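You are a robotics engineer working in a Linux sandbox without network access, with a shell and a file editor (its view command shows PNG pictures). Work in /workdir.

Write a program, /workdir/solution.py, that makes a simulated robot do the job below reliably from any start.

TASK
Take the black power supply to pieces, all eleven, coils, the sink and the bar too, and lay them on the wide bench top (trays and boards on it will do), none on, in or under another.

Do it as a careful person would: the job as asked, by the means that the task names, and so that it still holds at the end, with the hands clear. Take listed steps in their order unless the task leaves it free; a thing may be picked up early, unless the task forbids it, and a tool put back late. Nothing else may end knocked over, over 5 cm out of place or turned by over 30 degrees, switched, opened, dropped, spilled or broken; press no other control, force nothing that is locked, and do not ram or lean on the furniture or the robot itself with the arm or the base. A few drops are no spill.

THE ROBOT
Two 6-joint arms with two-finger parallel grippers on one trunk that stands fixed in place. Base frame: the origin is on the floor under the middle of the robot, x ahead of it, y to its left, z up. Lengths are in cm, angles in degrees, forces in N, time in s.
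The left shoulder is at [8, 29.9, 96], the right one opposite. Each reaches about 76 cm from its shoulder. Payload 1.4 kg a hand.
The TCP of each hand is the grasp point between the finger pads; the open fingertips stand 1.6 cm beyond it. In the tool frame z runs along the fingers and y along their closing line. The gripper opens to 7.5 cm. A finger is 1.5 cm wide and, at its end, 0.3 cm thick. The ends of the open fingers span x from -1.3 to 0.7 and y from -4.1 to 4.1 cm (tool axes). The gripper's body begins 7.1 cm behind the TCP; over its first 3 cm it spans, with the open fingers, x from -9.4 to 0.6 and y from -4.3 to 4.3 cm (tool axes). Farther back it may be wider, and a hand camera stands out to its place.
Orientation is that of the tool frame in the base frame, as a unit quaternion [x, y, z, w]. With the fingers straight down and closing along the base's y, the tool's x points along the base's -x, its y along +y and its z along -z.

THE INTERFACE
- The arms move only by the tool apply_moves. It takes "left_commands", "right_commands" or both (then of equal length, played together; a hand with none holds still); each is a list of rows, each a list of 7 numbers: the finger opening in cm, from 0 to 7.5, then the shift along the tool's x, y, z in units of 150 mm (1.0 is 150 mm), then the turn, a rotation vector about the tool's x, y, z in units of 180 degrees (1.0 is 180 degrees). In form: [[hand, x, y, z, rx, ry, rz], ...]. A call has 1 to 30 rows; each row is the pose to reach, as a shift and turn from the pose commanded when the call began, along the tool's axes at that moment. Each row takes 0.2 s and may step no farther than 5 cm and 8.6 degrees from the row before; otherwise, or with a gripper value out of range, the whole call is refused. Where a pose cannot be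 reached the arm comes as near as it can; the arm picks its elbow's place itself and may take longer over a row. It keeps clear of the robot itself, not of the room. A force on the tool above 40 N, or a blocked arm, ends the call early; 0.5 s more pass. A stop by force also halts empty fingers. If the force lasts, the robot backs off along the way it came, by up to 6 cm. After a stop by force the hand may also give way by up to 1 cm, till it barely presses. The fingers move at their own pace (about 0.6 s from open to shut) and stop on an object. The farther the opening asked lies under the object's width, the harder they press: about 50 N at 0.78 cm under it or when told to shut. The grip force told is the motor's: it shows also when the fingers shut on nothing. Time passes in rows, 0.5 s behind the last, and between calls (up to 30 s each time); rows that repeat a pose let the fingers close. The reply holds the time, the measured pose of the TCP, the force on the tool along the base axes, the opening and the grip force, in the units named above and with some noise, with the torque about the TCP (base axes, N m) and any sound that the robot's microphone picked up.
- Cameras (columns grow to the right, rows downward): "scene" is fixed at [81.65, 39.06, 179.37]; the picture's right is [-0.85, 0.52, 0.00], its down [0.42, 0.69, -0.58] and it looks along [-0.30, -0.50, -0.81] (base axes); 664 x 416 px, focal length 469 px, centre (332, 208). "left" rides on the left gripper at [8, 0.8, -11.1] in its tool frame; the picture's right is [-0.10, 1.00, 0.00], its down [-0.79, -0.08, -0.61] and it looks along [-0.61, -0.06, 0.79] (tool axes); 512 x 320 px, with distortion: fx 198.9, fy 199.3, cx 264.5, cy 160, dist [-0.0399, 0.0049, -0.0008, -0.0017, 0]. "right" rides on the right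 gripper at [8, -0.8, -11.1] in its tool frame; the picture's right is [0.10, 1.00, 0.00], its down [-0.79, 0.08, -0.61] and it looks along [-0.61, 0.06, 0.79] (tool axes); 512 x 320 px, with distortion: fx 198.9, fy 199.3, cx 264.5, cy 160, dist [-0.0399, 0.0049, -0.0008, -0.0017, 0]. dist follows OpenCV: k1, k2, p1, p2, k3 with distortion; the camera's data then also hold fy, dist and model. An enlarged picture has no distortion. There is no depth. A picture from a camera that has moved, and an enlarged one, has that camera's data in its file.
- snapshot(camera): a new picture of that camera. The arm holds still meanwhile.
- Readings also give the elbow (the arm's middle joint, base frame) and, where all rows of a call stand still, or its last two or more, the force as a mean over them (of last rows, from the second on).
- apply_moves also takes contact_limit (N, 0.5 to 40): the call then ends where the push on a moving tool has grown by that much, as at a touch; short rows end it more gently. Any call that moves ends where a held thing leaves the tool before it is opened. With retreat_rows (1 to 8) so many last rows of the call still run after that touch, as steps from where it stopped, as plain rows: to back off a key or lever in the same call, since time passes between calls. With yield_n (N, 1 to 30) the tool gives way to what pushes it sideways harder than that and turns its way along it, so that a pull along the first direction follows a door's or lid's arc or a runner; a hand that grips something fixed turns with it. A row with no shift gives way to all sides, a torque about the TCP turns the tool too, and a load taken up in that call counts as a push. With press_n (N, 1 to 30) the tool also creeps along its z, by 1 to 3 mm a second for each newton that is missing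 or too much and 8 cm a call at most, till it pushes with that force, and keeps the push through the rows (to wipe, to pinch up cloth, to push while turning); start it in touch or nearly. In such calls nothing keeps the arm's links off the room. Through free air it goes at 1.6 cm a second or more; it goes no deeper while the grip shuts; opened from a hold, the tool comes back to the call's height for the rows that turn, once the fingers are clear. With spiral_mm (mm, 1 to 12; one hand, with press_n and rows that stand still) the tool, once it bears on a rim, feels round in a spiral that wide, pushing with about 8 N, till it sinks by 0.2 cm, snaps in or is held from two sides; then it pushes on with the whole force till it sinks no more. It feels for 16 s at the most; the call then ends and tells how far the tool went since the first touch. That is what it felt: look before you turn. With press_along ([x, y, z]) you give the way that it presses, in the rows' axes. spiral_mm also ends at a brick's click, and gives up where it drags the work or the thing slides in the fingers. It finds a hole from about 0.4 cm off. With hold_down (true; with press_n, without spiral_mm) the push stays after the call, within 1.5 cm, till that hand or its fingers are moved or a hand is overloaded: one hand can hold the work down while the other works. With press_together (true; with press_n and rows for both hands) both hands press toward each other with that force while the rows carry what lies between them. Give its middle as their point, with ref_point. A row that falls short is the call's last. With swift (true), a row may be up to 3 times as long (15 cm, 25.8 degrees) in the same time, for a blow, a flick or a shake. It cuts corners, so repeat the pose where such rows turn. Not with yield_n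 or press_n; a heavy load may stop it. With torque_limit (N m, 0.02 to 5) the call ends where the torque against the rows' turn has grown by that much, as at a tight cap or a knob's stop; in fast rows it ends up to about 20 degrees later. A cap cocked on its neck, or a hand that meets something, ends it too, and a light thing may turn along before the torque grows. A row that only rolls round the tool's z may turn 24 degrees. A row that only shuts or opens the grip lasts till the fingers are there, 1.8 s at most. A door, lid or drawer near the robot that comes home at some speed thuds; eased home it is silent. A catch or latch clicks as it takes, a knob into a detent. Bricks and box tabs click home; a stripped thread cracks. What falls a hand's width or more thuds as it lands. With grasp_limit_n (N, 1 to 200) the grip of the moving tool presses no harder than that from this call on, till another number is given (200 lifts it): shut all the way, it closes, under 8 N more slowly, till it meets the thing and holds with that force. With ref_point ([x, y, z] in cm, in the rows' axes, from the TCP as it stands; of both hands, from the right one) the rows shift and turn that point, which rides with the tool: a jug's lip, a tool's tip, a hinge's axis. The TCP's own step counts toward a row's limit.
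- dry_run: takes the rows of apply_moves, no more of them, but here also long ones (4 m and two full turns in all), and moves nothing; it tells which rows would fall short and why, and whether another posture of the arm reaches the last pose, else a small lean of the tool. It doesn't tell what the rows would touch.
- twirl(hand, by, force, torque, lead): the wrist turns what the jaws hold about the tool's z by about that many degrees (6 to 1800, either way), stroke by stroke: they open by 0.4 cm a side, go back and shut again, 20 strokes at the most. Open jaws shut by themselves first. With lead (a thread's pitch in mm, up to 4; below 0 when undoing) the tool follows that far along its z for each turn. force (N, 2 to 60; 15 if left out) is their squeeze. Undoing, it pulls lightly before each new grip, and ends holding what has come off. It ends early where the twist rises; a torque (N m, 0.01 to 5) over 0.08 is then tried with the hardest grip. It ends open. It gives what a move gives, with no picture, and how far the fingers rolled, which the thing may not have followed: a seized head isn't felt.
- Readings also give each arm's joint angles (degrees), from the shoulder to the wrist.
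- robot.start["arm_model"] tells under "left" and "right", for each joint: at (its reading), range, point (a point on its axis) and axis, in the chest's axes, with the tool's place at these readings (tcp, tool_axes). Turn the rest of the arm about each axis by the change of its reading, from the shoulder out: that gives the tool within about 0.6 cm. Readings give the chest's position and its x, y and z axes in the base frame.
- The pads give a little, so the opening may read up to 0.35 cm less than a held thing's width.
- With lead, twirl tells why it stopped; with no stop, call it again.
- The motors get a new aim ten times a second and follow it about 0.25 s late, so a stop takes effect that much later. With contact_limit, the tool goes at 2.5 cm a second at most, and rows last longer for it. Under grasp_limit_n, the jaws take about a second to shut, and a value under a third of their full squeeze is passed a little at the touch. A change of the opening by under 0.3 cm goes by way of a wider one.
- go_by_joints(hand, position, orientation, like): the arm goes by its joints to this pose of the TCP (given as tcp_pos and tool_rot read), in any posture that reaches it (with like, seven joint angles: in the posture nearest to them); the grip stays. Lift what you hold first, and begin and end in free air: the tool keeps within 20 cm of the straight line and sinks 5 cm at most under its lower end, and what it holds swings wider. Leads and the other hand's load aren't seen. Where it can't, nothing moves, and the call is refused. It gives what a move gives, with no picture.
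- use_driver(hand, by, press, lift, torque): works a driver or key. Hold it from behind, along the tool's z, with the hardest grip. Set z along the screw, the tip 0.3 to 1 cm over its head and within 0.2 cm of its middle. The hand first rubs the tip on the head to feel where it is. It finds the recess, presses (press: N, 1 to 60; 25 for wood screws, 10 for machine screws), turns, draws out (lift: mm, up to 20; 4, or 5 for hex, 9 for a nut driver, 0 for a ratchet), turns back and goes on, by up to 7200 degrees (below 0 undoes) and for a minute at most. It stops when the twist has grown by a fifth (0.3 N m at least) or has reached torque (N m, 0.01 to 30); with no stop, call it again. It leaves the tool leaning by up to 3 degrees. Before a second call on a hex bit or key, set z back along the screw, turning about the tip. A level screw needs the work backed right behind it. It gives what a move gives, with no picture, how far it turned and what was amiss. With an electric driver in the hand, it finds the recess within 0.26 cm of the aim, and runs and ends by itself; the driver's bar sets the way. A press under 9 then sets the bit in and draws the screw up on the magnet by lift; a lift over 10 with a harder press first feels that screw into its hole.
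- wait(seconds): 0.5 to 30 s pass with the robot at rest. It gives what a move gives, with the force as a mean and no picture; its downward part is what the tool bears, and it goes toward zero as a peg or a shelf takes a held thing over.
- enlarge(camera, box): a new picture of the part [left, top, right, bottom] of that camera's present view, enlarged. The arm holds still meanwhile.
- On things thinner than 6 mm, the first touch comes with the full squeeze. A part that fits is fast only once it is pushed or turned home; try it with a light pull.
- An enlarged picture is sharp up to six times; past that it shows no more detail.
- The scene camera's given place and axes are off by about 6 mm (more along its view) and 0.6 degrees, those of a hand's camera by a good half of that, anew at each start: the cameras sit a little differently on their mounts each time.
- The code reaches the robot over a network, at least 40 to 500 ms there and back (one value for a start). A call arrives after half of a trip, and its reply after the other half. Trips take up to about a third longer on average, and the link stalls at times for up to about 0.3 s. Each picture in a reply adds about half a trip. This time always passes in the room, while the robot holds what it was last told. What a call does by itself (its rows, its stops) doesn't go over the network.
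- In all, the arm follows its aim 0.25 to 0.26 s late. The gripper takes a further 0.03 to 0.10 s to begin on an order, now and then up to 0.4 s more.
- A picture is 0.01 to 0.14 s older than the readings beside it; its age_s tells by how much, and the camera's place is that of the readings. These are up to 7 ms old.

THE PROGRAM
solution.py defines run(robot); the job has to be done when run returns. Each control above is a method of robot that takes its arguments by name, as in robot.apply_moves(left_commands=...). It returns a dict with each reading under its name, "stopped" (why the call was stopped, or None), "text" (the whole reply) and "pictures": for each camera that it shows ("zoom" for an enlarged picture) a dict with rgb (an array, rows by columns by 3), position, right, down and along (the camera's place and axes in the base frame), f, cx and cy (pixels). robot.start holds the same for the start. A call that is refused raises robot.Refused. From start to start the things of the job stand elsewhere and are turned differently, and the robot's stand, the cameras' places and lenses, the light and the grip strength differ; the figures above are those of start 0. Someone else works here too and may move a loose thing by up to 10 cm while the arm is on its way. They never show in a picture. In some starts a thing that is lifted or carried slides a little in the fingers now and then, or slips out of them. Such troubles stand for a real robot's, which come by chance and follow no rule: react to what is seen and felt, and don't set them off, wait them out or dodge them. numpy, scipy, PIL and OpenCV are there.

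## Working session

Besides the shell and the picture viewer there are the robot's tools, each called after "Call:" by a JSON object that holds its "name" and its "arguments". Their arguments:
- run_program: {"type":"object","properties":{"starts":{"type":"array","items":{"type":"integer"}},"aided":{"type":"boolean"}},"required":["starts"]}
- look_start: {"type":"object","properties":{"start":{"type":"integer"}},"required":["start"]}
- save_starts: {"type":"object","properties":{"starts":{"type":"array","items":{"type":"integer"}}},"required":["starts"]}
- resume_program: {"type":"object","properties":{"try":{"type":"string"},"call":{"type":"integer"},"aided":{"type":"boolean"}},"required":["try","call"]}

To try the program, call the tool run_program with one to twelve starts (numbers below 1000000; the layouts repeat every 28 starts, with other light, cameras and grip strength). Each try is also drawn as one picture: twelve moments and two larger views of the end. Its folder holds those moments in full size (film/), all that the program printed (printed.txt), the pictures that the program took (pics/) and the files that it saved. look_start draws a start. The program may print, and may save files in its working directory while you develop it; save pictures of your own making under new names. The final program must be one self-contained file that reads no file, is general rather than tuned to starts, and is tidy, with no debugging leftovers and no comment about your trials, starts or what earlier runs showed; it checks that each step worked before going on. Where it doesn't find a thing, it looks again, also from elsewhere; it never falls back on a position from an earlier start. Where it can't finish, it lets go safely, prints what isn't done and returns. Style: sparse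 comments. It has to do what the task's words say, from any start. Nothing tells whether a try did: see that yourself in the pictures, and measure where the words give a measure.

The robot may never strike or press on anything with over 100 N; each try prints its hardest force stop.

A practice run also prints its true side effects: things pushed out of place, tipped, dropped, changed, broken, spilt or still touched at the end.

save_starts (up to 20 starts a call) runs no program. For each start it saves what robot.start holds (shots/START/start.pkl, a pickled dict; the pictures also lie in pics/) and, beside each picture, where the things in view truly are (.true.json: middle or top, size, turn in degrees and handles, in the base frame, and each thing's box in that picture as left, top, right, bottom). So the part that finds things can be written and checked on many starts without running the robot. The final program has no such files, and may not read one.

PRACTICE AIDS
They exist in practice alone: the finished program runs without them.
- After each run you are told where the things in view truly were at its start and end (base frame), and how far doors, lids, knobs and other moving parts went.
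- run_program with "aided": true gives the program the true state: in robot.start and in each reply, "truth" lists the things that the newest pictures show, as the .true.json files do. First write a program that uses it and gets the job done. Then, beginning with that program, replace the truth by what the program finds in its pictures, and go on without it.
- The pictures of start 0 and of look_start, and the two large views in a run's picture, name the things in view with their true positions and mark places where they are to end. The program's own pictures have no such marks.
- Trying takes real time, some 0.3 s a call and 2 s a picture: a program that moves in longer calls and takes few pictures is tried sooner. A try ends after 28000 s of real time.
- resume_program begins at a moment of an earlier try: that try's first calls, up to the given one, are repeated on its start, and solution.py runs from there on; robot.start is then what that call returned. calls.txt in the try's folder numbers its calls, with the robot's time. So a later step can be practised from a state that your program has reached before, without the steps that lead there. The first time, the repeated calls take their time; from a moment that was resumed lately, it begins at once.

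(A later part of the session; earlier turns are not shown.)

```bash
cd /workdir; ls; ls runs | tail -30; wc -l src/*.py; cat dev/build.sh; cat src/a_core.py
```

```text
dev
pics
runs
shots
solution.py
src
start0
viz
018_start24
018_start25
018_start4
018_start8
018_start9
019_start0
019_start1
019_start13
019_start18
019_start21
019_start22
019_start25
019_start26
019_start4
019_start5
019_start8
019_start9
020_start21
021_start1
021_start11
021_start12
021_start14
021_start15
021_start17
021_start18
021_start2
021_start20
021_start22
021_start26
021_start6
  469 src/a_core.py
  212 src/b_vision.py
   74 src/c_bench.py
  576 src/d_job.py
 1331 total
#!/bin/bash
# usage: build.sh ["python line"]  (development build)
cd /workdir; cat src/*.py dev/hooks2.py > solution.py; echo "$1" >> solution.py; python3 -c "import solution"
"""Takes the black power supply to pieces and lays the pieces apart on the bench."""
import cv2
import numpy as np
from scipy.ndimage import map_coordinates
from scipy.spatial.transform import Rotation

BENCH_Z = 76.0
UP = np.array([0.0, 0.0, 1.0])
JOINTS = [0, 1, 3, 4, 5, 6]
LIMITS = np.array([[-148, 173], [-88, 118], [2, 175], [-88, 88], [2, 178], [-118, 118]], float)
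UPPER_ARM, FOREARM, WRIST_LINK, ELBOW_BEND = 26.4, 25.223, 7.4, 13.76
WRIST = np.array([-4.4, 0.0, -16.63])
STIFFNESS = np.array([80.0, 80, 80, 40, 15, 10])
MOST_GIVE = 7.0
FLIP = np.diag([-1.0, 1.0, -1.0])
TIP = np.array([0.0, 0.0, 1.65])
PAD = np.array([0.0, 0.0, 1.0])
FREE_AIR = 88.3


class Trouble(Exception):
    pass


def rot(axis, deg):
    a = np.radians(np.asarray(deg, float))
    i, j = (axis + 1) % 3, (axis + 2) % 3
    m = np.zeros(a.shape + (3, 3))
    m[..., axis, axis] = 1
    m[..., i, i] = m[..., j, j] = np.cos(a)
    m[..., j, i] = np.sin(a)
    m[..., i, j] = -np.sin(a)
    return m


def rz(deg):
    return rot(2, deg)


def from_rv(deg):
    return Rotation.from_rotvec(deg, degrees=True).as_matrix()


def to_rv(m):
    return Rotation.from_matrix(m).as_rotvec(degrees=True)


def mv(m, v):
    return np.einsum("...ij,...j->...i", m, v)


def tr(m):
    return np.swapaxes(m, -1, -2)


def wrap(deg):
    return (deg + 180) % 360 - 180


def norm(v):
    return np.linalg.norm(v, axis=-1)


def lattice(*spans):
    axes = [np.linspace(a, b, n) for a, b, n in spans]
    return np.stack(np.meshgrid(*axes), -1).reshape(-1, len(axes))


def corners(box):
    return lattice(*[(a, b, 2) for a, b in np.reshape(box, (3, 2))])


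def box_axes(box):
    """The edge directions and lengths of a box given by its corners."""
    edges = box[[2, 4, 1]] - box[0]
    return edges / norm(edges)[:, None], norm(edges)


def upright(box):
    """The box as it stands once it has settled on the bench."""
    axes, size = box_axes(box)
    R = rz(np.degrees(np.arctan2(axes[0, 1], axes[0, 0])))
    foot = box[::2].mean(0)
    return (corners(np.c_[np.zeros(3), size]) - size * [0.5, 0.5, 0]) @ R.T + [foot[0], foot[1], BENCH_Z]


def clearance(points, boxes):
    least = points[..., 2].min(-1) - BENCH_Z
    for box in boxes:
        axes, size = box_axes(box)
        d = np.abs((points - box.mean(0)) @ axes.T) - size / 2
        least = np.minimum(least, (norm(np.maximum(d, 0)) + np.minimum(d.max(-1), 0)).min(-1))
    return least


def hand(yaw, lean=0.0, roll=0.0):
    """Fingers down, camera behind them; lean swings the tips ahead."""
    return rz(yaw) @ rot(1, -np.asarray(lean, float)) @ FLIP @ rz(roll)


def hand_points(opening, step=1.3):
    """Points on the fingers, the gripper's body and the camera, in the tool's frame."""
    points = []
    for h in np.arange(0, 6.6, step / 1.6):
        back = np.interp(h, (0, 5, 6.5), (-0.7, -4.9, -9.4))
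        thick = np.interp(h, (0, 2.8, 6.9), (0.3, 0.75, 2.1))
        for x in np.linspace(back, 0.6, 2 + int(-back / step / 1.5)):
            points += [(x, s * (opening / 2 + t), TIP[2] - h) for s in (-1, 1) for t in (0, thick)]
    return np.vstack([points, lattice((-9.4, 0.6, 6), (-4.3, 4.3, 5), (-7.1, -7.1, 1)),
                      lattice((6.8, 10.3, 3), (-2.1, 2.1, 3), (-13.8, -10, 2))])


OPEN_HAND = hand_points(7.5, 4)


def lowest(p, R):
    return p[..., 2] + (R[..., 2, :] @ OPEN_HAND.T).min(-1)


def forward(q, sign):
    turn = rz(-sign * q[..., 0])
    a = np.radians(np.stack([q[..., 1], q[..., 1] + q[..., 2] - ELBOW_BEND, q[..., 1:4].sum(-1)], -1))
    links = np.array([UPPER_ARM, FOREARM, WRIST_LINK])
    wrist = turn[..., 0] * (2 + np.sin(a) @ links)[..., None] + UP * (np.cos(a) @ links)[..., None]
    R = (turn @ rot(1, q[..., 1:4].sum(-1) - 180) @ rot(0, sign * (q[..., 4] - 90))
         @ rz(sign * q[..., 5]) @ FLIP)
    return wrist + [6, 30 * sign, 96] - R @ WRIST, R


def inverse(p, R, sign):
    """Joint angles, and how many degrees they keep from their limits (below 0: out of reach)."""
    w = p + R @ WRIST - [6, 30 * sign, 96]
    azimuth = np.degrees(np.arctan2(w[..., 1], w[..., 0]))
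    m = rz(-azimuth) @ R @ FLIP
    pitch = np.degrees(np.arctan2(m[..., 0, 2], m[..., 2, 2]))
    tilt = np.degrees(np.arcsin(np.clip(-m[..., 1, 2], -1, 1)))
    roll = np.degrees(np.arctan2(m[..., 1, 0], m[..., 1, 1]))
    r = norm(w[..., :2]) - 2 + WRIST_LINK * np.sin(np.radians(pitch))
    h = w[..., 2] + WRIST_LINK * np.cos(np.radians(pitch))
    cos = (r * r + h * h - UPPER_ARM ** 2 - FOREARM ** 2) / (2 * UPPER_ARM * FOREARM)
    bend = np.arccos(np.clip(cos, -1, 1))
    q1 = np.degrees(np.arctan2(r, h) - np.arctan2(FOREARM * np.sin(bend), UPPER_ARM + FOREARM * np.cos(bend)))
    q2 = np.degrees(bend) + ELBOW_BEND
    q = np.stack([-sign * azimuth, q1, q2, pitch + 180 - q1 - q2, 90 + sign * tilt, sign * roll], -1)
    margin = np.minimum(q - LIMITS[:, 0], LIMITS[:, 1] - q).min(-1)
    return q, np.minimum(margin, np.where(cos < 1, np.degrees(bend), 100 * (1 - cos)) - 22)


def braced(p, R, sign, force):
    """The pose to command so that the soft arm, held at p, R, pushes with this force."""
    q = inverse(p, R, sign)[0]
    p0, R0 = forward(q, sign)
    levers = (forward(q + 0.1 * np.eye(6), sign)[0] - p0) / np.radians(0.1) / 100
    give = np.degrees(levers @ force / STIFFNESS)
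    p1, R1 = forward(q + give / max(1, np.abs(give).max() / MOST_GIVE), sign)
    return p + p1 - p0, R1 @ R0.T @ R


class Camera:
    """A picture and the pose it was taken from: x_camera = R (x - c)."""

    def __init__(self, pic, R=None, c=None):
        self.pic = pic
        self.f = pic["f"]
        self.centre = np.array([pic["cx"], pic["cy"]]) - 0.5
        if R is None:
            u, _, v = np.linalg.svd(np.array([pic["right"], pic["down"], pic["along"]]))
            R, c = u @ v, np.array(pic["position"], float)
        self.R, self.c = R, c

    def project(self, x):
        v = (np.asarray(x) - self.c) @ self.R.T
        return self.f * v[..., :2] / np.maximum(v[..., 2:], 0.5) + self.centre

    def ray(self, u):
        d = (np.asarray(u, float) - self.centre) / self.f
        return np.concatenate([d, np.ones(d.shape[:-1] + (1,))], -1) @ self.R

    def hit(self, u, z):
        d = self.ray(u)
        return self.c + d * (z - self.c[2]) / d[..., 2:]

    def into(self, R, t):
        return Camera(self.pic, self.R @ R, R.T @ (self.c - t))

    def inside(self, u, border=0):
        h, w = self.pic["rgb"].shape[:2]
        return ((u >= border) & (u <= [w - 1 - border, h - 1 - border])).all(-1)

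    def flatten(self, image, z, x0, y0, nx, ny, step):
        """The image as it lies on the level plane z; columns run along x, rows along y."""
        x, y = np.meshgrid(x0 + step * np.arange(nx), y0 + step * np.arange(ny))
        u = self.project(np.dstack([x, y, np.full_like(x, z)])).astype(np.float32)
        return cv2.remap(image, u[..., 0], u[..., 1], cv2.INTER_LINEAR), self.inside(u)


# Errors of one arm: joint zeros, shift and turn of its base, turn of its camera,
# and a shift and turn that hold only near the present posture.
ARM_SPREAD = np.array([1.2, 1.2, 1.2, 3.5, 2.0, 2.0] + [1.2] * 3 + [0.6] * 3 + [0.4] * 3
                      + [0.1] * 3 + [0.2] * 3)
FINGER_TIP = np.array([0.55, 0.0, 1.68])


class Filter:
    """Kalman filter over both arms' errors and the supply's x, y and yaw."""

    def __init__(self):
        self.x = np.zeros(45)
        self.P = np.diag(np.r_[ARM_SPREAD, ARM_SPREAD, 3, 3, 10] ** 2)

    @property
    def supply(self):
        return rz(self.x[44]), np.array([self.x[42], self.x[43], BENCH_Z])

    def loosen_supply(self, cm, deg):
        self.P[42:, 42:] += np.diag([cm, cm, deg]) ** 2

    def forget_local(self, arm, travel):
        k = np.arange(15, 21) + arm.first
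        keep = np.exp(-travel / 15)
        self.x[k] *= keep
        self.P[k] *= keep
        self.P[:, k] *= keep
        self.P[k, k] += (1 - keep ** 2) * ARM_SPREAD[15:] ** 2

    def predict(self, arm, pic, x=None):
        """The camera in the supply's frame, and its Jacobian (shift in cm, turn in degrees)."""
        xs = (self.x if x is None else x) + np.vstack([np.zeros(45), 0.01 * np.eye(45)])
        R, c = arm.camera_pose(pic, xs[:, arm.first:arm.first + 21])
        turn = rz(xs[:, 44])
        c = mv(tr(turn), c - np.c_[xs[:, 42:44], np.full(46, BENCH_Z)])
        R = R @ turn
        return Camera(pic, R[0], c[0]), np.c_[c[1:] - c[0], to_rv(tr(R[1:]) @ R[0])].T / 0.01

    def surprise(self, arm, seen, noise):
        cam, J = self.predict(arm, seen.pic)
        e = np.r_[seen.c - cam.c, to_rv(seen.R.T @ cam.R)]
        return e @ np.linalg.solve(J @ self.P @ J.T + noise, e)

    def update(self, arm, seen, noise):
        x = self.x
        for _ in range(3):
            cam, J = self.predict(arm, seen.pic, x)
            e = np.r_[seen.c - cam.c, to_rv(seen.R.T @ cam.R)] + J @ (x - self.x)
            gain = self.P @ J.T @ np.linalg.inv(J @ self.P @ J.T + noise)
            x = self.x + gain @ e
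        self.x = x
        self.P = self.P - gain @ J @ self.P
        self.P = (self.P + self.P.T) / 2


class Arm:
    """One arm, moved in true bench coordinates through the filter's model of its errors."""

    def __init__(self, robot, name, belief):
        self.robot, self.name, self.belief = robot, name, belief
        self.sign = s = 1 if name == "left" else -1
        self.first = 0 if s > 0 else 21
        self.reply = robot.start
        self.cmd = self.read()
        self.opening = 7.5
        self.adrift = self.loaded = False
        self.other = None
        self.cam_at = np.array([8.04, 0.78 * s, -11.07])
        u, _, v = np.linalg.svd([[-0.0972 * s, 0.9953, 0], [-0.787, -0.077 * s, -0.612],
                                 [-0.6091, -0.0593 * s, 0.7909]])
        self.cam_axes = u @ v
        self.tip_seen = self.cam_axes @ (FINGER_TIP - self.cam_at)

    def get(self, key):
        return np.array(self.reply[self.name + "_" + key], float)

    def read(self):
        return self.get("tcp_pos"), Rotation.from_quat(self.get("tool_rot")).as_matrix()

    @property
    def errors(self):
        return self.belief.x[self.first:self.first + 21]

    @property
    def width(self):
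        return float(self.get("grip_width"))

    def true(self, p, R, e=None):
        e = self.errors if e is None else e
        q = inverse(p, R, self.sign)[0]
        p0, R0 = forward(q, self.sign)
        p1, R1 = forward(q + e[..., :6], self.sign)
        base, turn = np.array([6, 30 * self.sign, 96]), from_rv(e[..., 9:12])
        p = mv(turn, p1 + p - p0 - base) + base + e[..., 6:9] + e[..., 15:18]
        return p, from_rv(e[..., 18:21]) @ turn @ R1 @ tr(R0) @ R

    def to_read(self, p, R):
        rp, rR = p, R
        for _ in range(4):
            tp, tR = self.true(rp, rR)
            rp, rR = rp + p - tp, from_rv(to_rv(R @ tr(tR) @ rR))
        return rp, rR

    def pose(self):
        return self.true(*self.read())

    def aim(self):
        return self.true(*self.cmd)

    def margin(self, p, R):
        return inverse(*self.to_read(p, R), self.sign)[1]

    def mounted(self, p, R, e=None):
        e = self.errors if e is None else e
        axes = self.cam_axes @ from_rv(e[..., 12:15])
        return axes @ tr(R), p + mv(R, FINGER_TIP - mv(tr(axes), self.tip_seen))

    def tool_in(self, pic, e=None):
        cam = Camera(pic)
        R = cam.R.T @ self.cam_axes
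        return self.true(cam.c - R @ self.cam_at, R, e)

    def camera_pose(self, pic, e=None):
        return self.mounted(*self.tool_in(pic, e), e)

    def pixels(self, points, p, R):
        """Where points would lie in the whole picture, were the hand at p, R."""
        axes, c = self.mounted(p, R)
        v = (points - c[..., None, :]) @ tr(axes)
        return 199 * v[..., :2] / np.maximum(v[..., 2:], 0.5) + [264.5, 160]

    def enlarge(self, box):
        box = [int(round(v)) for v in box]
        return self.robot.enlarge(camera=self.name, box=box)["pictures"]["zoom"]

    def photo(self, points, border=8):
        u = np.clip(self.pixels(np.asarray(points, float), *self.pose()), 0, [512, 320])
        low, high = u.min(0) - border, u.max(0) + border
        half = np.clip(((high - low) / [3.2, 2]).max(), 27, 160) * np.array([1.6, 1])
        middle = np.clip((low + high) / 2, half, [512, 320] - half)
        pic = self.enlarge(np.r_[middle - half, middle + half])
        return Camera(pic, *self.camera_pose(pic))

    def bearing(self, p):
        return np.degrees(np.arctan2(p[..., 1] - 30 * self.sign, p[..., 0] - 6))

    def leaned(self, p, R):
        """R, leaned away from the shoulder as far as it takes to reach p."""
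        axis = -rz(self.bearing(p))[:, 1]
        options = from_rv(np.arange(0, 41, 2)[:, None] * axis) @ R
        margins = self.margin(np.tile(p, (len(options), 1)), options)
        return options[np.argmax(margins >= min(3, margins.max()))]

    def viewpoint(self, target, distance, swing=0, tilt=10):
        """A pose that shows the target clear of the fingers, from as steeply above as can be reached."""
        tilts, turn = np.arange(tilt, 71, 3), self.bearing(target) + swing
        R = hand(turn, tilts - 16)
        p = target + distance * (rz(turn) @ rot(1, -tilts))[..., 2] - R @ self.cam_at
        p[:, 2] += np.maximum(FREE_AIR + 1 - lowest(p, R), 0)
        margins = self.margin(p, R)
        if margins.max() < 8 and abs(swing) > 10:
            return self.viewpoint(target, distance, swing * 0.75, tilt)
        best = np.argmax(margins >= min(8, margins.max()))
        return p[best], R[best]

    def play(self, ps, Rs, opening=None, **options):
        """Runs poses given as readings; returns why it stopped early, or None."""
        q, margin = inverse(ps, Rs, self.sign)
        if margin.min() < min(-14, inverse(*self.cmd, self.sign)[1] - 1):
            raise Trouble(f"the {self.name} arm cannot reach there")
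        (p0, R0), (p1, R1) = forward(q, self.sign), forward(np.clip(q, *(LIMITS + [0.7, -0.7]).T), self.sign)
        ps, Rs = ps + p1 - p0, R1 @ tr(R0) @ Rs
        if opening is not None:
            self.opening = float(np.clip(opening, 0, 7.5))
        for i in range(0, len(ps), 30):
            p0, R0 = self.cmd
            p, R = ps[i:i + 30], Rs[i:i + 30]
            rows = np.c_[np.full(len(p), self.opening), (p - p0) @ R0 / 15, to_rv(R0.T @ R) / 180]
            self.reply = self.robot.apply_moves(**{self.name + "_commands": rows.tolist()}, **options)
            self.cmd = p[-1], R[-1]
            self.belief.forget_local(self, norm(p[-1] - p0) + norm(to_rv(R0.T @ R[-1])) / 5)
            stop = self.reply["stopped"]
            if "row's line" in self.reply["text"]:
                line = np.linspace(np.vstack([p0, p[:-1]]), p, 10).reshape(-1, 3)
                k = np.argmin(norm(line - self.read()[0]))
                self.cmd, self.adrift = (line[k], R[k % len(p)]), True
            elif stop or "out of reach" in self.reply["text"] and norm(self.read()[0] - p[-1]) > 3:
                self.cmd, self.adrift = self.read(), True
                stop = stop or "out of reach"
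            elif "out of reach" in self.reply["text"]:
                self.adrift = True
            if stop:
                if self.other.name + " hand" in stop:
                    self.other.reply, self.other.adrift = self.reply, True
                    self.other.cmd = self.other.read()
                return stop
        return None

    def move(self, way, opening=None, step=2.5, turn=8.0, hold=0, **options):
        """Straight lines through the true poses in way; a third item sets that leg's step."""
        p0, R0 = self.cmd
        ps, Rs = [], []
        for leg in way:
            p, R = self.to_read(np.asarray(leg[0], float), leg[1])
            rv = to_rv(R0.T @ R)
            n = int(max(norm(p - p0) / (leg[2] if len(leg) > 2 else step), norm(rv) / turn)) + 1
            t = np.arange(1, n + 1)[:, None] / n
            ps += list(p0 + t * (p - p0))
            Rs += list(R0 @ from_rv(t * rv))
            p0, R0 = p, R
        return self.play(np.array(ps + [p0] * hold), np.array(Rs + [R0] * hold), opening, **options)

    def shift(self, by, **options):
        p, R = self.aim()
        return self.move([(p + by, R)], **options)

    def approach(self, p, R, **options):
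        """Moves so that the hand itself, with its present sag, ends at p, R."""
        (at, S), (aim, T) = self.pose(), self.aim()
        return self.move([(p + aim - at, T @ S.T @ R)], **options)

    def rise(self):
        p, R = self.aim()
        lacking = FREE_AIR - lowest(p, R)
        if lacking > 0.4:
            top = p + lacking * UP
            self.move([(p + min(lacking, 5) * UP, self.leaned(p + min(lacking, 5) * UP, R), 1.5),
                       (top, self.leaned(top, R))])

    def travel(self, p, R, opening=None):
        """The empty hand goes by the joints, above all that stands on the bench."""
        self.rise()
        start = inverse(*self.cmd, self.sign)[0]
        end, margin = inverse(*self.to_read(np.asarray(p, float), R), self.sign)
        if margin < -2:
            raise Trouble(f"the {self.name} arm cannot reach there")
        q = np.linspace(start, end, 200)
        ps, Rs = forward(q, self.sign)
        low = lowest(ps, Rs)
        sag = np.maximum(min(low[0], low[-1]) - low, 0)
        q[:, 1] -= np.degrees(sag / norm(ps[:, :2] - [6, 30 * self.sign]))
        ps, Rs = forward(q, self.sign)
        steps = np.maximum(norm(np.diff(ps, axis=0)) / 4.5, norm(to_rv(tr(Rs[:-1]) @ Rs[1:])) / 14)
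        length = np.r_[0, np.cumsum(steps + 1e-6)]
        t = np.linspace(0, 1, int(length[-1] * 1.1) + 3)[1:]
        rows = np.minimum(np.searchsorted(length, length[-1] * (t - np.sin(2 * np.pi * t) / 14)), 199)
        if self.play(ps[rows], Rs[rows], opening, swift=True):
            raise Trouble(f"the {self.name} arm was stopped on its way")
        if self.adrift:
            self.reply = self.robot.go_by_joints(hand=self.name, position=self.cmd[0].tolist(),
                                                 orientation=Rotation.from_matrix(self.cmd[1]).as_quat().tolist(),
                                                 like=self.get("joint angles").tolist())
            self.adrift = False

    def grip(self, opening, rows=1, **options):
        return self.play(np.array([self.cmd[0]] * rows), np.array([self.cmd[1]] * rows), opening, **options)

    def settle(self, p, R, within=0.1, tries=2):
        """Works off what friction and sag leave between the hand and p, R."""
        goal = self.to_read(np.asarray(p, float), R)
        for _ in range(tries):
            at = self.read()
            miss, twist = goal[0] - at[0], to_rv(goal[1] @ at[1].T)
            if norm(miss) < within and norm(twist) < 1:
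                break
            miss, twist = miss / max(1, norm(miss) / 1.5), twist / max(1, norm(twist) / 5)
            if self.play((self.cmd[0] + miss)[None], (from_rv(twist) @ self.cmd[1])[None]):
                break
        return norm(goal[0] - self.read()[0])

    def lag(self):
        """How far the hand hangs under its command."""
        return self.cmd[0][2] - self.read()[0][2]
```

```bash
cd /workdir; cat src/b_vision.py; cat src/c_bench.py
```

```text
def brightness(pic):
    return cv2.GaussianBlur(np.sqrt(pic["rgb"].astype(np.float32).mean(2) / 255), (0, 0), 0.6)


def outline(x0, x1, y0, y1, z, sign=0):
    c = np.array([(x0, y0, z), (x1, y0, z), (x1, y1, z), (x0, y1, z)], float)
    return [(c[i], c[(i + 1) % 4], sign) for i in range(4)]


def dots(edges, step=0.25):
    """Points along edges, with their direction and the sign of the step in brightness."""
    points, along, signs = [], [], []
    for a, b, sign in edges:
        a, b = np.array(a, float), np.array(b, float)
        n = max(2, int(norm(b - a) / step))
        points += list(a + (np.arange(n)[:, None] + 0.5) / n * (b - a))
        along += [(b - a) / norm(b - a)] * n
        signs += [sign] * n
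    return np.array(points), np.array(along), np.array(signs)


def seek_edges(cam, image, model, reach, least=0.035):
    points, along, signs = model
    u = cam.project(points)
    d = cam.project(points + 0.05 * along) - u
    d /= norm(d)[:, None] + 1e-9
    n = np.c_[-d[:, 1], d[:, 0]]
    s = np.arange(-reach - 1, reach + 1.01, 0.5)
    line = u[:, None] + s[:, None] * n[:, None]
    profile = sum(map_coordinates(image, np.moveaxis(line + k * d[:, None], 2, 0)[::-1], order=1, mode="nearest")
                  for k in (-1, 0, 1)) / 3
    slope, s = profile[:, 2:] - profile[:, :-2], s[1:-1]
    slope = np.where(signs[:, None] == 0, np.abs(slope), slope * signs[:, None])
    j = np.clip(np.argmax(slope * np.exp(-0.3 * (s / reach) ** 2), 1), 1, len(s) - 2)
    a, b, c = (slope[np.arange(len(j)), j + k] for k in (-1, 0, 1))
    off = s[j] + 0.5 * np.clip(0.5 * (a - c) / np.minimum(a - 2 * b + c, -1e-6), -1, 1)
    return u + off[:, None] * n, n, (b > least) & cam.inside(u, 2)


def fit_edges(cam, image, model, spread, reaches=(12, 6, 3, 2, 2), least=0.035):
    """Moves the camera till the model's edges meet the picture's; gives the fit's information too."""
    points, start, prior = model[0], cam, np.linalg.inv(spread)
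    for reach in reaches:
        found, n, ok = seek_edges(cam, image, model, reach, least)
        scale = max(0.4, reach / 4)
        for _ in range(5):
            v = (points - cam.c) @ cam.R.T
            miss = ((cam.project(points) - found) * n).sum(1)
            a = np.c_[n, -(n * v[:, :2]).sum(1) / v[:, 2]] * cam.f / v[:, 2:] @ cam.R
            J = np.c_[-a, np.radians(np.cross(a, points - cam.c))]
            w = ok / (1 + (miss / scale) ** 2) ** 2 / (2 * scale) ** 2
            info = J.T @ (J * w[:, None])
            e = np.r_[cam.c - start.c, to_rv(cam.R.T @ start.R)]
            d = -np.linalg.solve(info + prior, J.T @ (w * miss) + prior @ e)
            cam = Camera(cam.pic, cam.R @ from_rv(d[3:]).T, cam.c + d[:3])
    miss = ((cam.project(points) - found) * n).sum(1)
    return cam, ok & (np.abs(miss) < 0.9), info


# The supply's own frame: origin under its middle, the fan's wall toward -y.
HOOD_TOP = 8.4
RATING = (-6.7, -2.08, -5.5, -1.28)
SCRAP = (2.16, 6.22, 3.29, 4.74)
HOOD_EDGES = dots(outline(-7.5, 7.5, -7, 7, HOOD_TOP, 1) + outline(*RATING, HOOD_TOP, -1)
                  + outline(*SCRAP, HOOD_TOP, -1))
HOOD = (-7.5, 7.5, -7, 7, 0.3, 10.6)
SHELL = (-7.5, 7.5, -7, 7, 0, HOOD_TOP)
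SCREWS = {"near screw": (5.0, -6.2), "far screw": (-5.0, 6.2)}
CHASSIS = [(-7.25, 7.25, -7, 7, 0, 0.2), (-7.25, 7.25, 6.8, 7, 0, 8.25), (1.1, 7.25, -7, -6.8, 0, 8.25),
           (-7.25, 1.1, -7, -6.8, 0, 1), (4.2, 5.8, -6.8, -5.6, 8.05, 8.25), (-5.8, -4.2, 5.6, 6.8, 8.05, 8.25)]
PIECES = {
    "fan": [(-6.9, 0.9, -6.65, -4.35, 0.2, 8.15)],
    "bar": [(2.35, 6.25, -4.7, -2.5, 5.1, 6.5)],
    "sink": [(3.6, 4.8, -0.6, 4.6, 1, 5.8)],
    "coils": [(1.85, 4.25, -5.4, -1.8, 1.4, 5.1), (4.35, 6.75, -5.4, -1.8, 1.4, 5.1)],
    "core": [(2.35, 6.25, -4.7, -2.5, 0.2, 1.4), (2.4, 3.6, -4.7, -2.5, 1.4, 5.1), (5, 6.2, -4.7, -2.5, 1.4, 5.1)],
    "board": [(-6.8, 6.8, -1.4, 5.4, 0.84, 1), (-1.7, 1.7, 1.4, 2.6, 1, 4.1), (-1.3, 1.3, 0.4, 3.6, 1.4, 3.7)],
}
CAPS = [(-5.1, 0.6), (-5.1, 3.4)]


def bounds(boxes):
    b = np.reshape(boxes, (-1, 3, 2))
    return np.c_[b[..., 0].min(0), b[..., 1].max(0)].ravel()


def silhouette(box, c):
    b, edges = np.reshape(box, (3, 2)), []
    facing = np.c_[c < b[:, 0], c > b[:, 1]]
    for k, s, t in np.ndindex(3, 2, 2):
        i, j = (k + 1) % 3, (k + 2) % 3
        if facing[i, s] != facing[j, t]:
            e = np.zeros((2, 3))
            e[:, k], e[:, i], e[:, j] = b[k], b[i, s], b[j, t]
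            edges.append((e[0], e[1], 0))
    return edges


def hidden(points, c, boxes):
    b = np.reshape(boxes, (-1, 1, 3, 2)) + [0.03, -0.03]
    t = (b - points[:, :, None]) / (c - points + 1e-9)[:, :, None]
    return (np.maximum(t.min(-1).max(-1), 0) < t.max(-1).min(-1)).any(0)


def ring(x, y, z, r):
    a = np.linspace(0, 2 * np.pi, 15)
    p = np.c_[x + r * np.cos(a), y + r * np.sin(a), np.full(15, z)]
    return [(p[i], p[i + 1], 0) for i in range(14)]


class Shape:
    """Boxes whose outlines show, further lines on them, and boxes that only hide."""

    def __init__(self, boxes, lines=(), screens=()):
        self.boxes, self.lines, self.screens = list(boxes), list(lines), list(screens)

    def edges(self, c, step=0.25):
        model = dots(sum((silhouette(b, c) for b in self.boxes), self.lines), step)
        shown = ~hidden(model[0], c, self.boxes + self.screens)
        return tuple(v[shown] for v in model)


def open_supply(names):
    shape = Shape(CHASSIS + [b for n in names for b in PIECES[n]])
    if "board" in names:
        shape.lines = [e for x, y in CAPS for e in ring(x, y, 4.4, 0.75)]
        shape.screens = [(x - 0.9, x + 0.9, y - 0.9, y + 0.9, 1, 4.35) for x, y in CAPS]
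    return shape


def edge_maps(pic, spread):
    """Strength of the picture's edges in eight directions, spread by so many pixels."""
    rgb = cv2.GaussianBlur(np.sqrt(pic["rgb"].astype(np.float32) / 255), (0, 0), 1.0)
    gx, gy = cv2.Sobel(rgb, -1, 1, 0) / 8, cv2.Sobel(rgb, -1, 0, 1) / 8
    channel = np.argmax(gx ** 2 + gy ** 2, 2)[..., None]
    gx, gy = (np.take_along_axis(g, channel, 2)[..., 0] for g in (gx, gy))
    strength, angle = np.clip((np.hypot(gx, gy) - 0.008) / 0.02, 0, 1), np.arctan2(gy, gx)
    n, maps = 2 * int(max(spread, 1)) + 1, []
    for a in np.arange(8) * np.pi / 8:
        e = (strength * np.clip(np.cos(2 * (angle - a)) * 4 - 3, 0, 1)).astype(np.float32)
        maps.append(cv2.blur(cv2.dilate(cv2.blur(e, (3, 3)), np.ones((n, n))), (n, n)))
    return np.array(maps) - 0.5 * np.mean(maps, 0)


def match_shape(cam, shape, reach, turns, step):
    """Slides and turns the shape on its level till it fits best; gives the camera in its frame."""
    maps = edge_maps(cam.pic, step * cam.f / norm(cam.c - 4 * UP) / 2)
    span = (-reach, reach, 2 * int(reach / step) + 1)
    shifts, best = lattice(span, span, (0, 0, 1)), (-1, cam)
    for turn in turns:
        c = cam.into(rz(turn), np.zeros(3))
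        points, along, _ = shape.edges(c.c, 0.8)
        d = c.project(points + 0.05 * along) - c.project(points)
        direction = np.round(np.arctan2(d[:, 1], d[:, 0]) / np.pi * 8 + 4).astype(int) % 8
        v = ((points - c.c) @ c.R.T).astype(np.float32) + (shifts @ c.R.T).astype(np.float32)[:, None]
        u = c.f * v[..., :2] / np.maximum(v[..., 2:], 0.5) + c.centre
        seen = c.inside(u)
        u = np.where(seen[..., None], u + 0.5, 0).astype(np.int32)
        scores = np.where(seen, maps[direction, u[..., 1], u[..., 0]], 0.1).mean(1)
        if scores.max() > best[0]:
            best = scores.max(), c.into(np.eye(3), shifts[scores.argmax()])
    return best


def match_hood(cam, image, reach, turns, step=0.15):
    n, m = int(6.8 / step), int(reach / step)
    x, y = np.meshgrid(*[np.arange(-n, n + 1) * step] * 2)
    pattern = np.zeros(x.shape, np.float32)
    for x0, x1, y0, y1 in (RATING, SCRAP):
        pattern[(x > x0) & (x < x1) & (y > y0) & (y < y1)] = 1
    best = (-1, cam)
    for turn in turns:
        turned = cam.into(rz(turn), np.zeros(3))
        flat, seen = turned.flatten(image, HOOD_TOP, *[-(n + m) * step] * 2, *[2 * (n + m) + 1] * 2, step)
        flat[~seen] = 0.4
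        _, score, _, at = cv2.minMaxLoc(cv2.matchTemplate(flat, pattern, cv2.TM_CCOEFF_NORMED))
        if score > best[0]:
            best = score, turned.into(np.eye(3), np.r_[(np.array(at) - m) * step, 0])
    return best


def find_tip(cam, image, guess):
    """Pixel of a dark fingertip against the bare bench, or None."""
    x0, y0 = (cam.project(guess) - [30, 26]).astype(int)
    part = cv2.resize(image[y0:y0 + 70, x0:x0 + 60], None, fx=4, fy=4, interpolation=cv2.INTER_CUBIC)
    dark, light = np.percentile(part, [5, 70])
    _, labels = cv2.connectedComponents((part < (dark + light) / 2).astype(np.uint8))
    if light - dark < 0.15 or not labels[-1].any():
        return None
    finger = labels == np.bincount(labels[-1][labels[-1] > 0]).argmax()
    widths = finger.sum(1)
    top = np.argmax(widths >= 12)
    if not 8 < top < 200 or widths[top + 20] > 70 or widths[top + 60] > 130:
        return None
    return np.array([x0 + (np.nonzero(finger[top + 6:top + 14])[1].mean() + 0.5) / 4, y0 + top / 4]) - 0.5


def measure_tips(arm, pic):
    """The point midway between the open fingertips, in the camera's axes."""
    cam, image = Camera(pic, arm.cam_axes, arm.cam_at), brightness(pic)
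    half = np.array([0, arm.width / 2 + 0.17, 0])
    tips = [find_tip(cam, image, FINGER_TIP + s * half) for s in (-1, 1)]
    if tips[0] is None or tips[1] is None:
        return None
    a, b = cam.ray(tips)
    reach, left_over = np.linalg.lstsq(np.c_[-a, b], 2 * half, rcond=None)[:2]
    middle = (reach[0] * a + reach[1] * b) / 2
    if left_over[0] > 0.25 ** 2 or norm(middle + cam.c - FINGER_TIP) > 1.5:
        return None
    return arm.cam_axes @ middle


class Bench:
    """A map of the bench top: where it is bare, and what has been laid on it."""
    X0, Y0, STEP = 10.0, -80.0, 0.5

    def __init__(self):
        x, y = np.meshgrid(self.X0 + self.STEP * np.arange(170), self.Y0 + self.STEP * np.arange(320))
        self.cells = np.dstack([x, y, np.full_like(x, BENCH_Z)])
        self.bare = np.zeros(x.shape, bool)
        self.seen = np.zeros(x.shape, bool)
        self.top = np.zeros(x.shape, bool)
        self.edge = None
        self.laid = {}

    def index(self, points):
        return np.round((points[..., :2] - [self.X0, self.Y0]) / self.STEP).astype(np.int32)

    def at(self, grid, points):
        i = np.clip(self.index(points), 0, np.array(grid.shape[::-1]) - 1)
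        return grid[i[..., 1], i[..., 0]]

    def cover(self, points):
        mask = np.zeros(self.bare.shape, np.uint8)
        return cv2.fillConvexPoly(mask, cv2.convexHull(self.index(points)), 1) > 0

    def distance(self, mask):
        return cv2.distanceTransform((~mask).astype(np.uint8), cv2.DIST_L2, 5) * self.STEP

    def add_view(self, cam, known):
        """Takes in a whole picture of a hand camera, but for its fingers and the known things, the supply first."""
        rgb = cv2.GaussianBlur(cam.pic["rgb"].astype(np.float32), (0, 0), 1.2)
        flat, shown = cam.flatten(rgb, BENCH_Z, self.X0, self.Y0, *self.bare.shape[::-1], self.STEP)
        u = cam.project(self.cells)
        shown &= (u[..., 1] < 118) | (np.abs(u[..., 0] - 266) > 75 + 1.1 * (u[..., 1] - 118))
        shown &= norm(self.cells - cam.c) < 1.65 * (cam.c[2] - BENCH_Z)
        for points in known:
            shown &= self.distance(self.cover(np.vstack([points, cam.hit(cam.project(points), BENCH_Z)]))) > 1.5
        light = flat.mean(2)
        usual = np.median(flat[shown & (light >= np.percentile(light[shown], 85))], 0)
        share = flat / usual
        bare = shown & (share.mean(2) > 0.68) & (np.ptp(share, axis=2) < 0.16 * share.mean(2))
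        bare = (np.where(shown, bare, self.bare) & (self.cells[..., 0] > (self.edge or 0) - 1)).astype(np.uint8)
        count, labels = cv2.connectedComponents(cv2.morphologyEx(bare, cv2.MORPH_OPEN, np.ones((5, 5))))
        beside = (self.distance(self.cover(known[0])) < 10) & (self.cells[..., 0] > known[0][:, 0].mean() - 3)
        bench = np.bincount(labels[self.bare | beside], minlength=count) > 60
        bench[0] = False
        self.bare[shown] = bench[labels[shown]]
        self.seen |= shown
        if not self.bare.any():
            raise Trouble("no bare bench is in sight")
        self.top = self.cover(self.cells[self.bare])
        rows = np.nonzero(self.bare.any(1))[0]
        first = self.bare[rows].argmax(1)
        shows = self.seen[rows, first - 1] & self.seen[rows, first - 3] & (first < self.top[rows].argmax(1) + 3)
        if self.edge is None and shows.sum() > 25:
            self.edge = np.median(self.cells[0, first[shows], 0])

    def room(self, known):
        """How far each cell lies from other things, and from the rim that is left empty."""
        inner = cv2.erode(self.top.astype(np.uint8), np.ones((27, 9))) > 0
        bare = self.bare | (self.distance(self.cover(known[0])) <= 2)
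        taken = ~(bare & inner) | (self.cells[..., 0] > self.edge + 32)
        for points in known:
            taken |= self.cover(points)
        return self.distance(taken)

    def heights(self, known):
        height = np.where(self.top & ~self.bare | (self.cells[..., 0] > self.edge + 32), BENCH_Z + 10, 0)
        for points in known:
            height = np.where(self.distance(self.cover(points)) <= 1.5, 0, height)
        for points in known:
            height = np.maximum(height, self.cover(points) * (points[:, 2].max() + 1))
        return cv2.dilate(height.astype(np.float32), np.ones((5, 5)))
```

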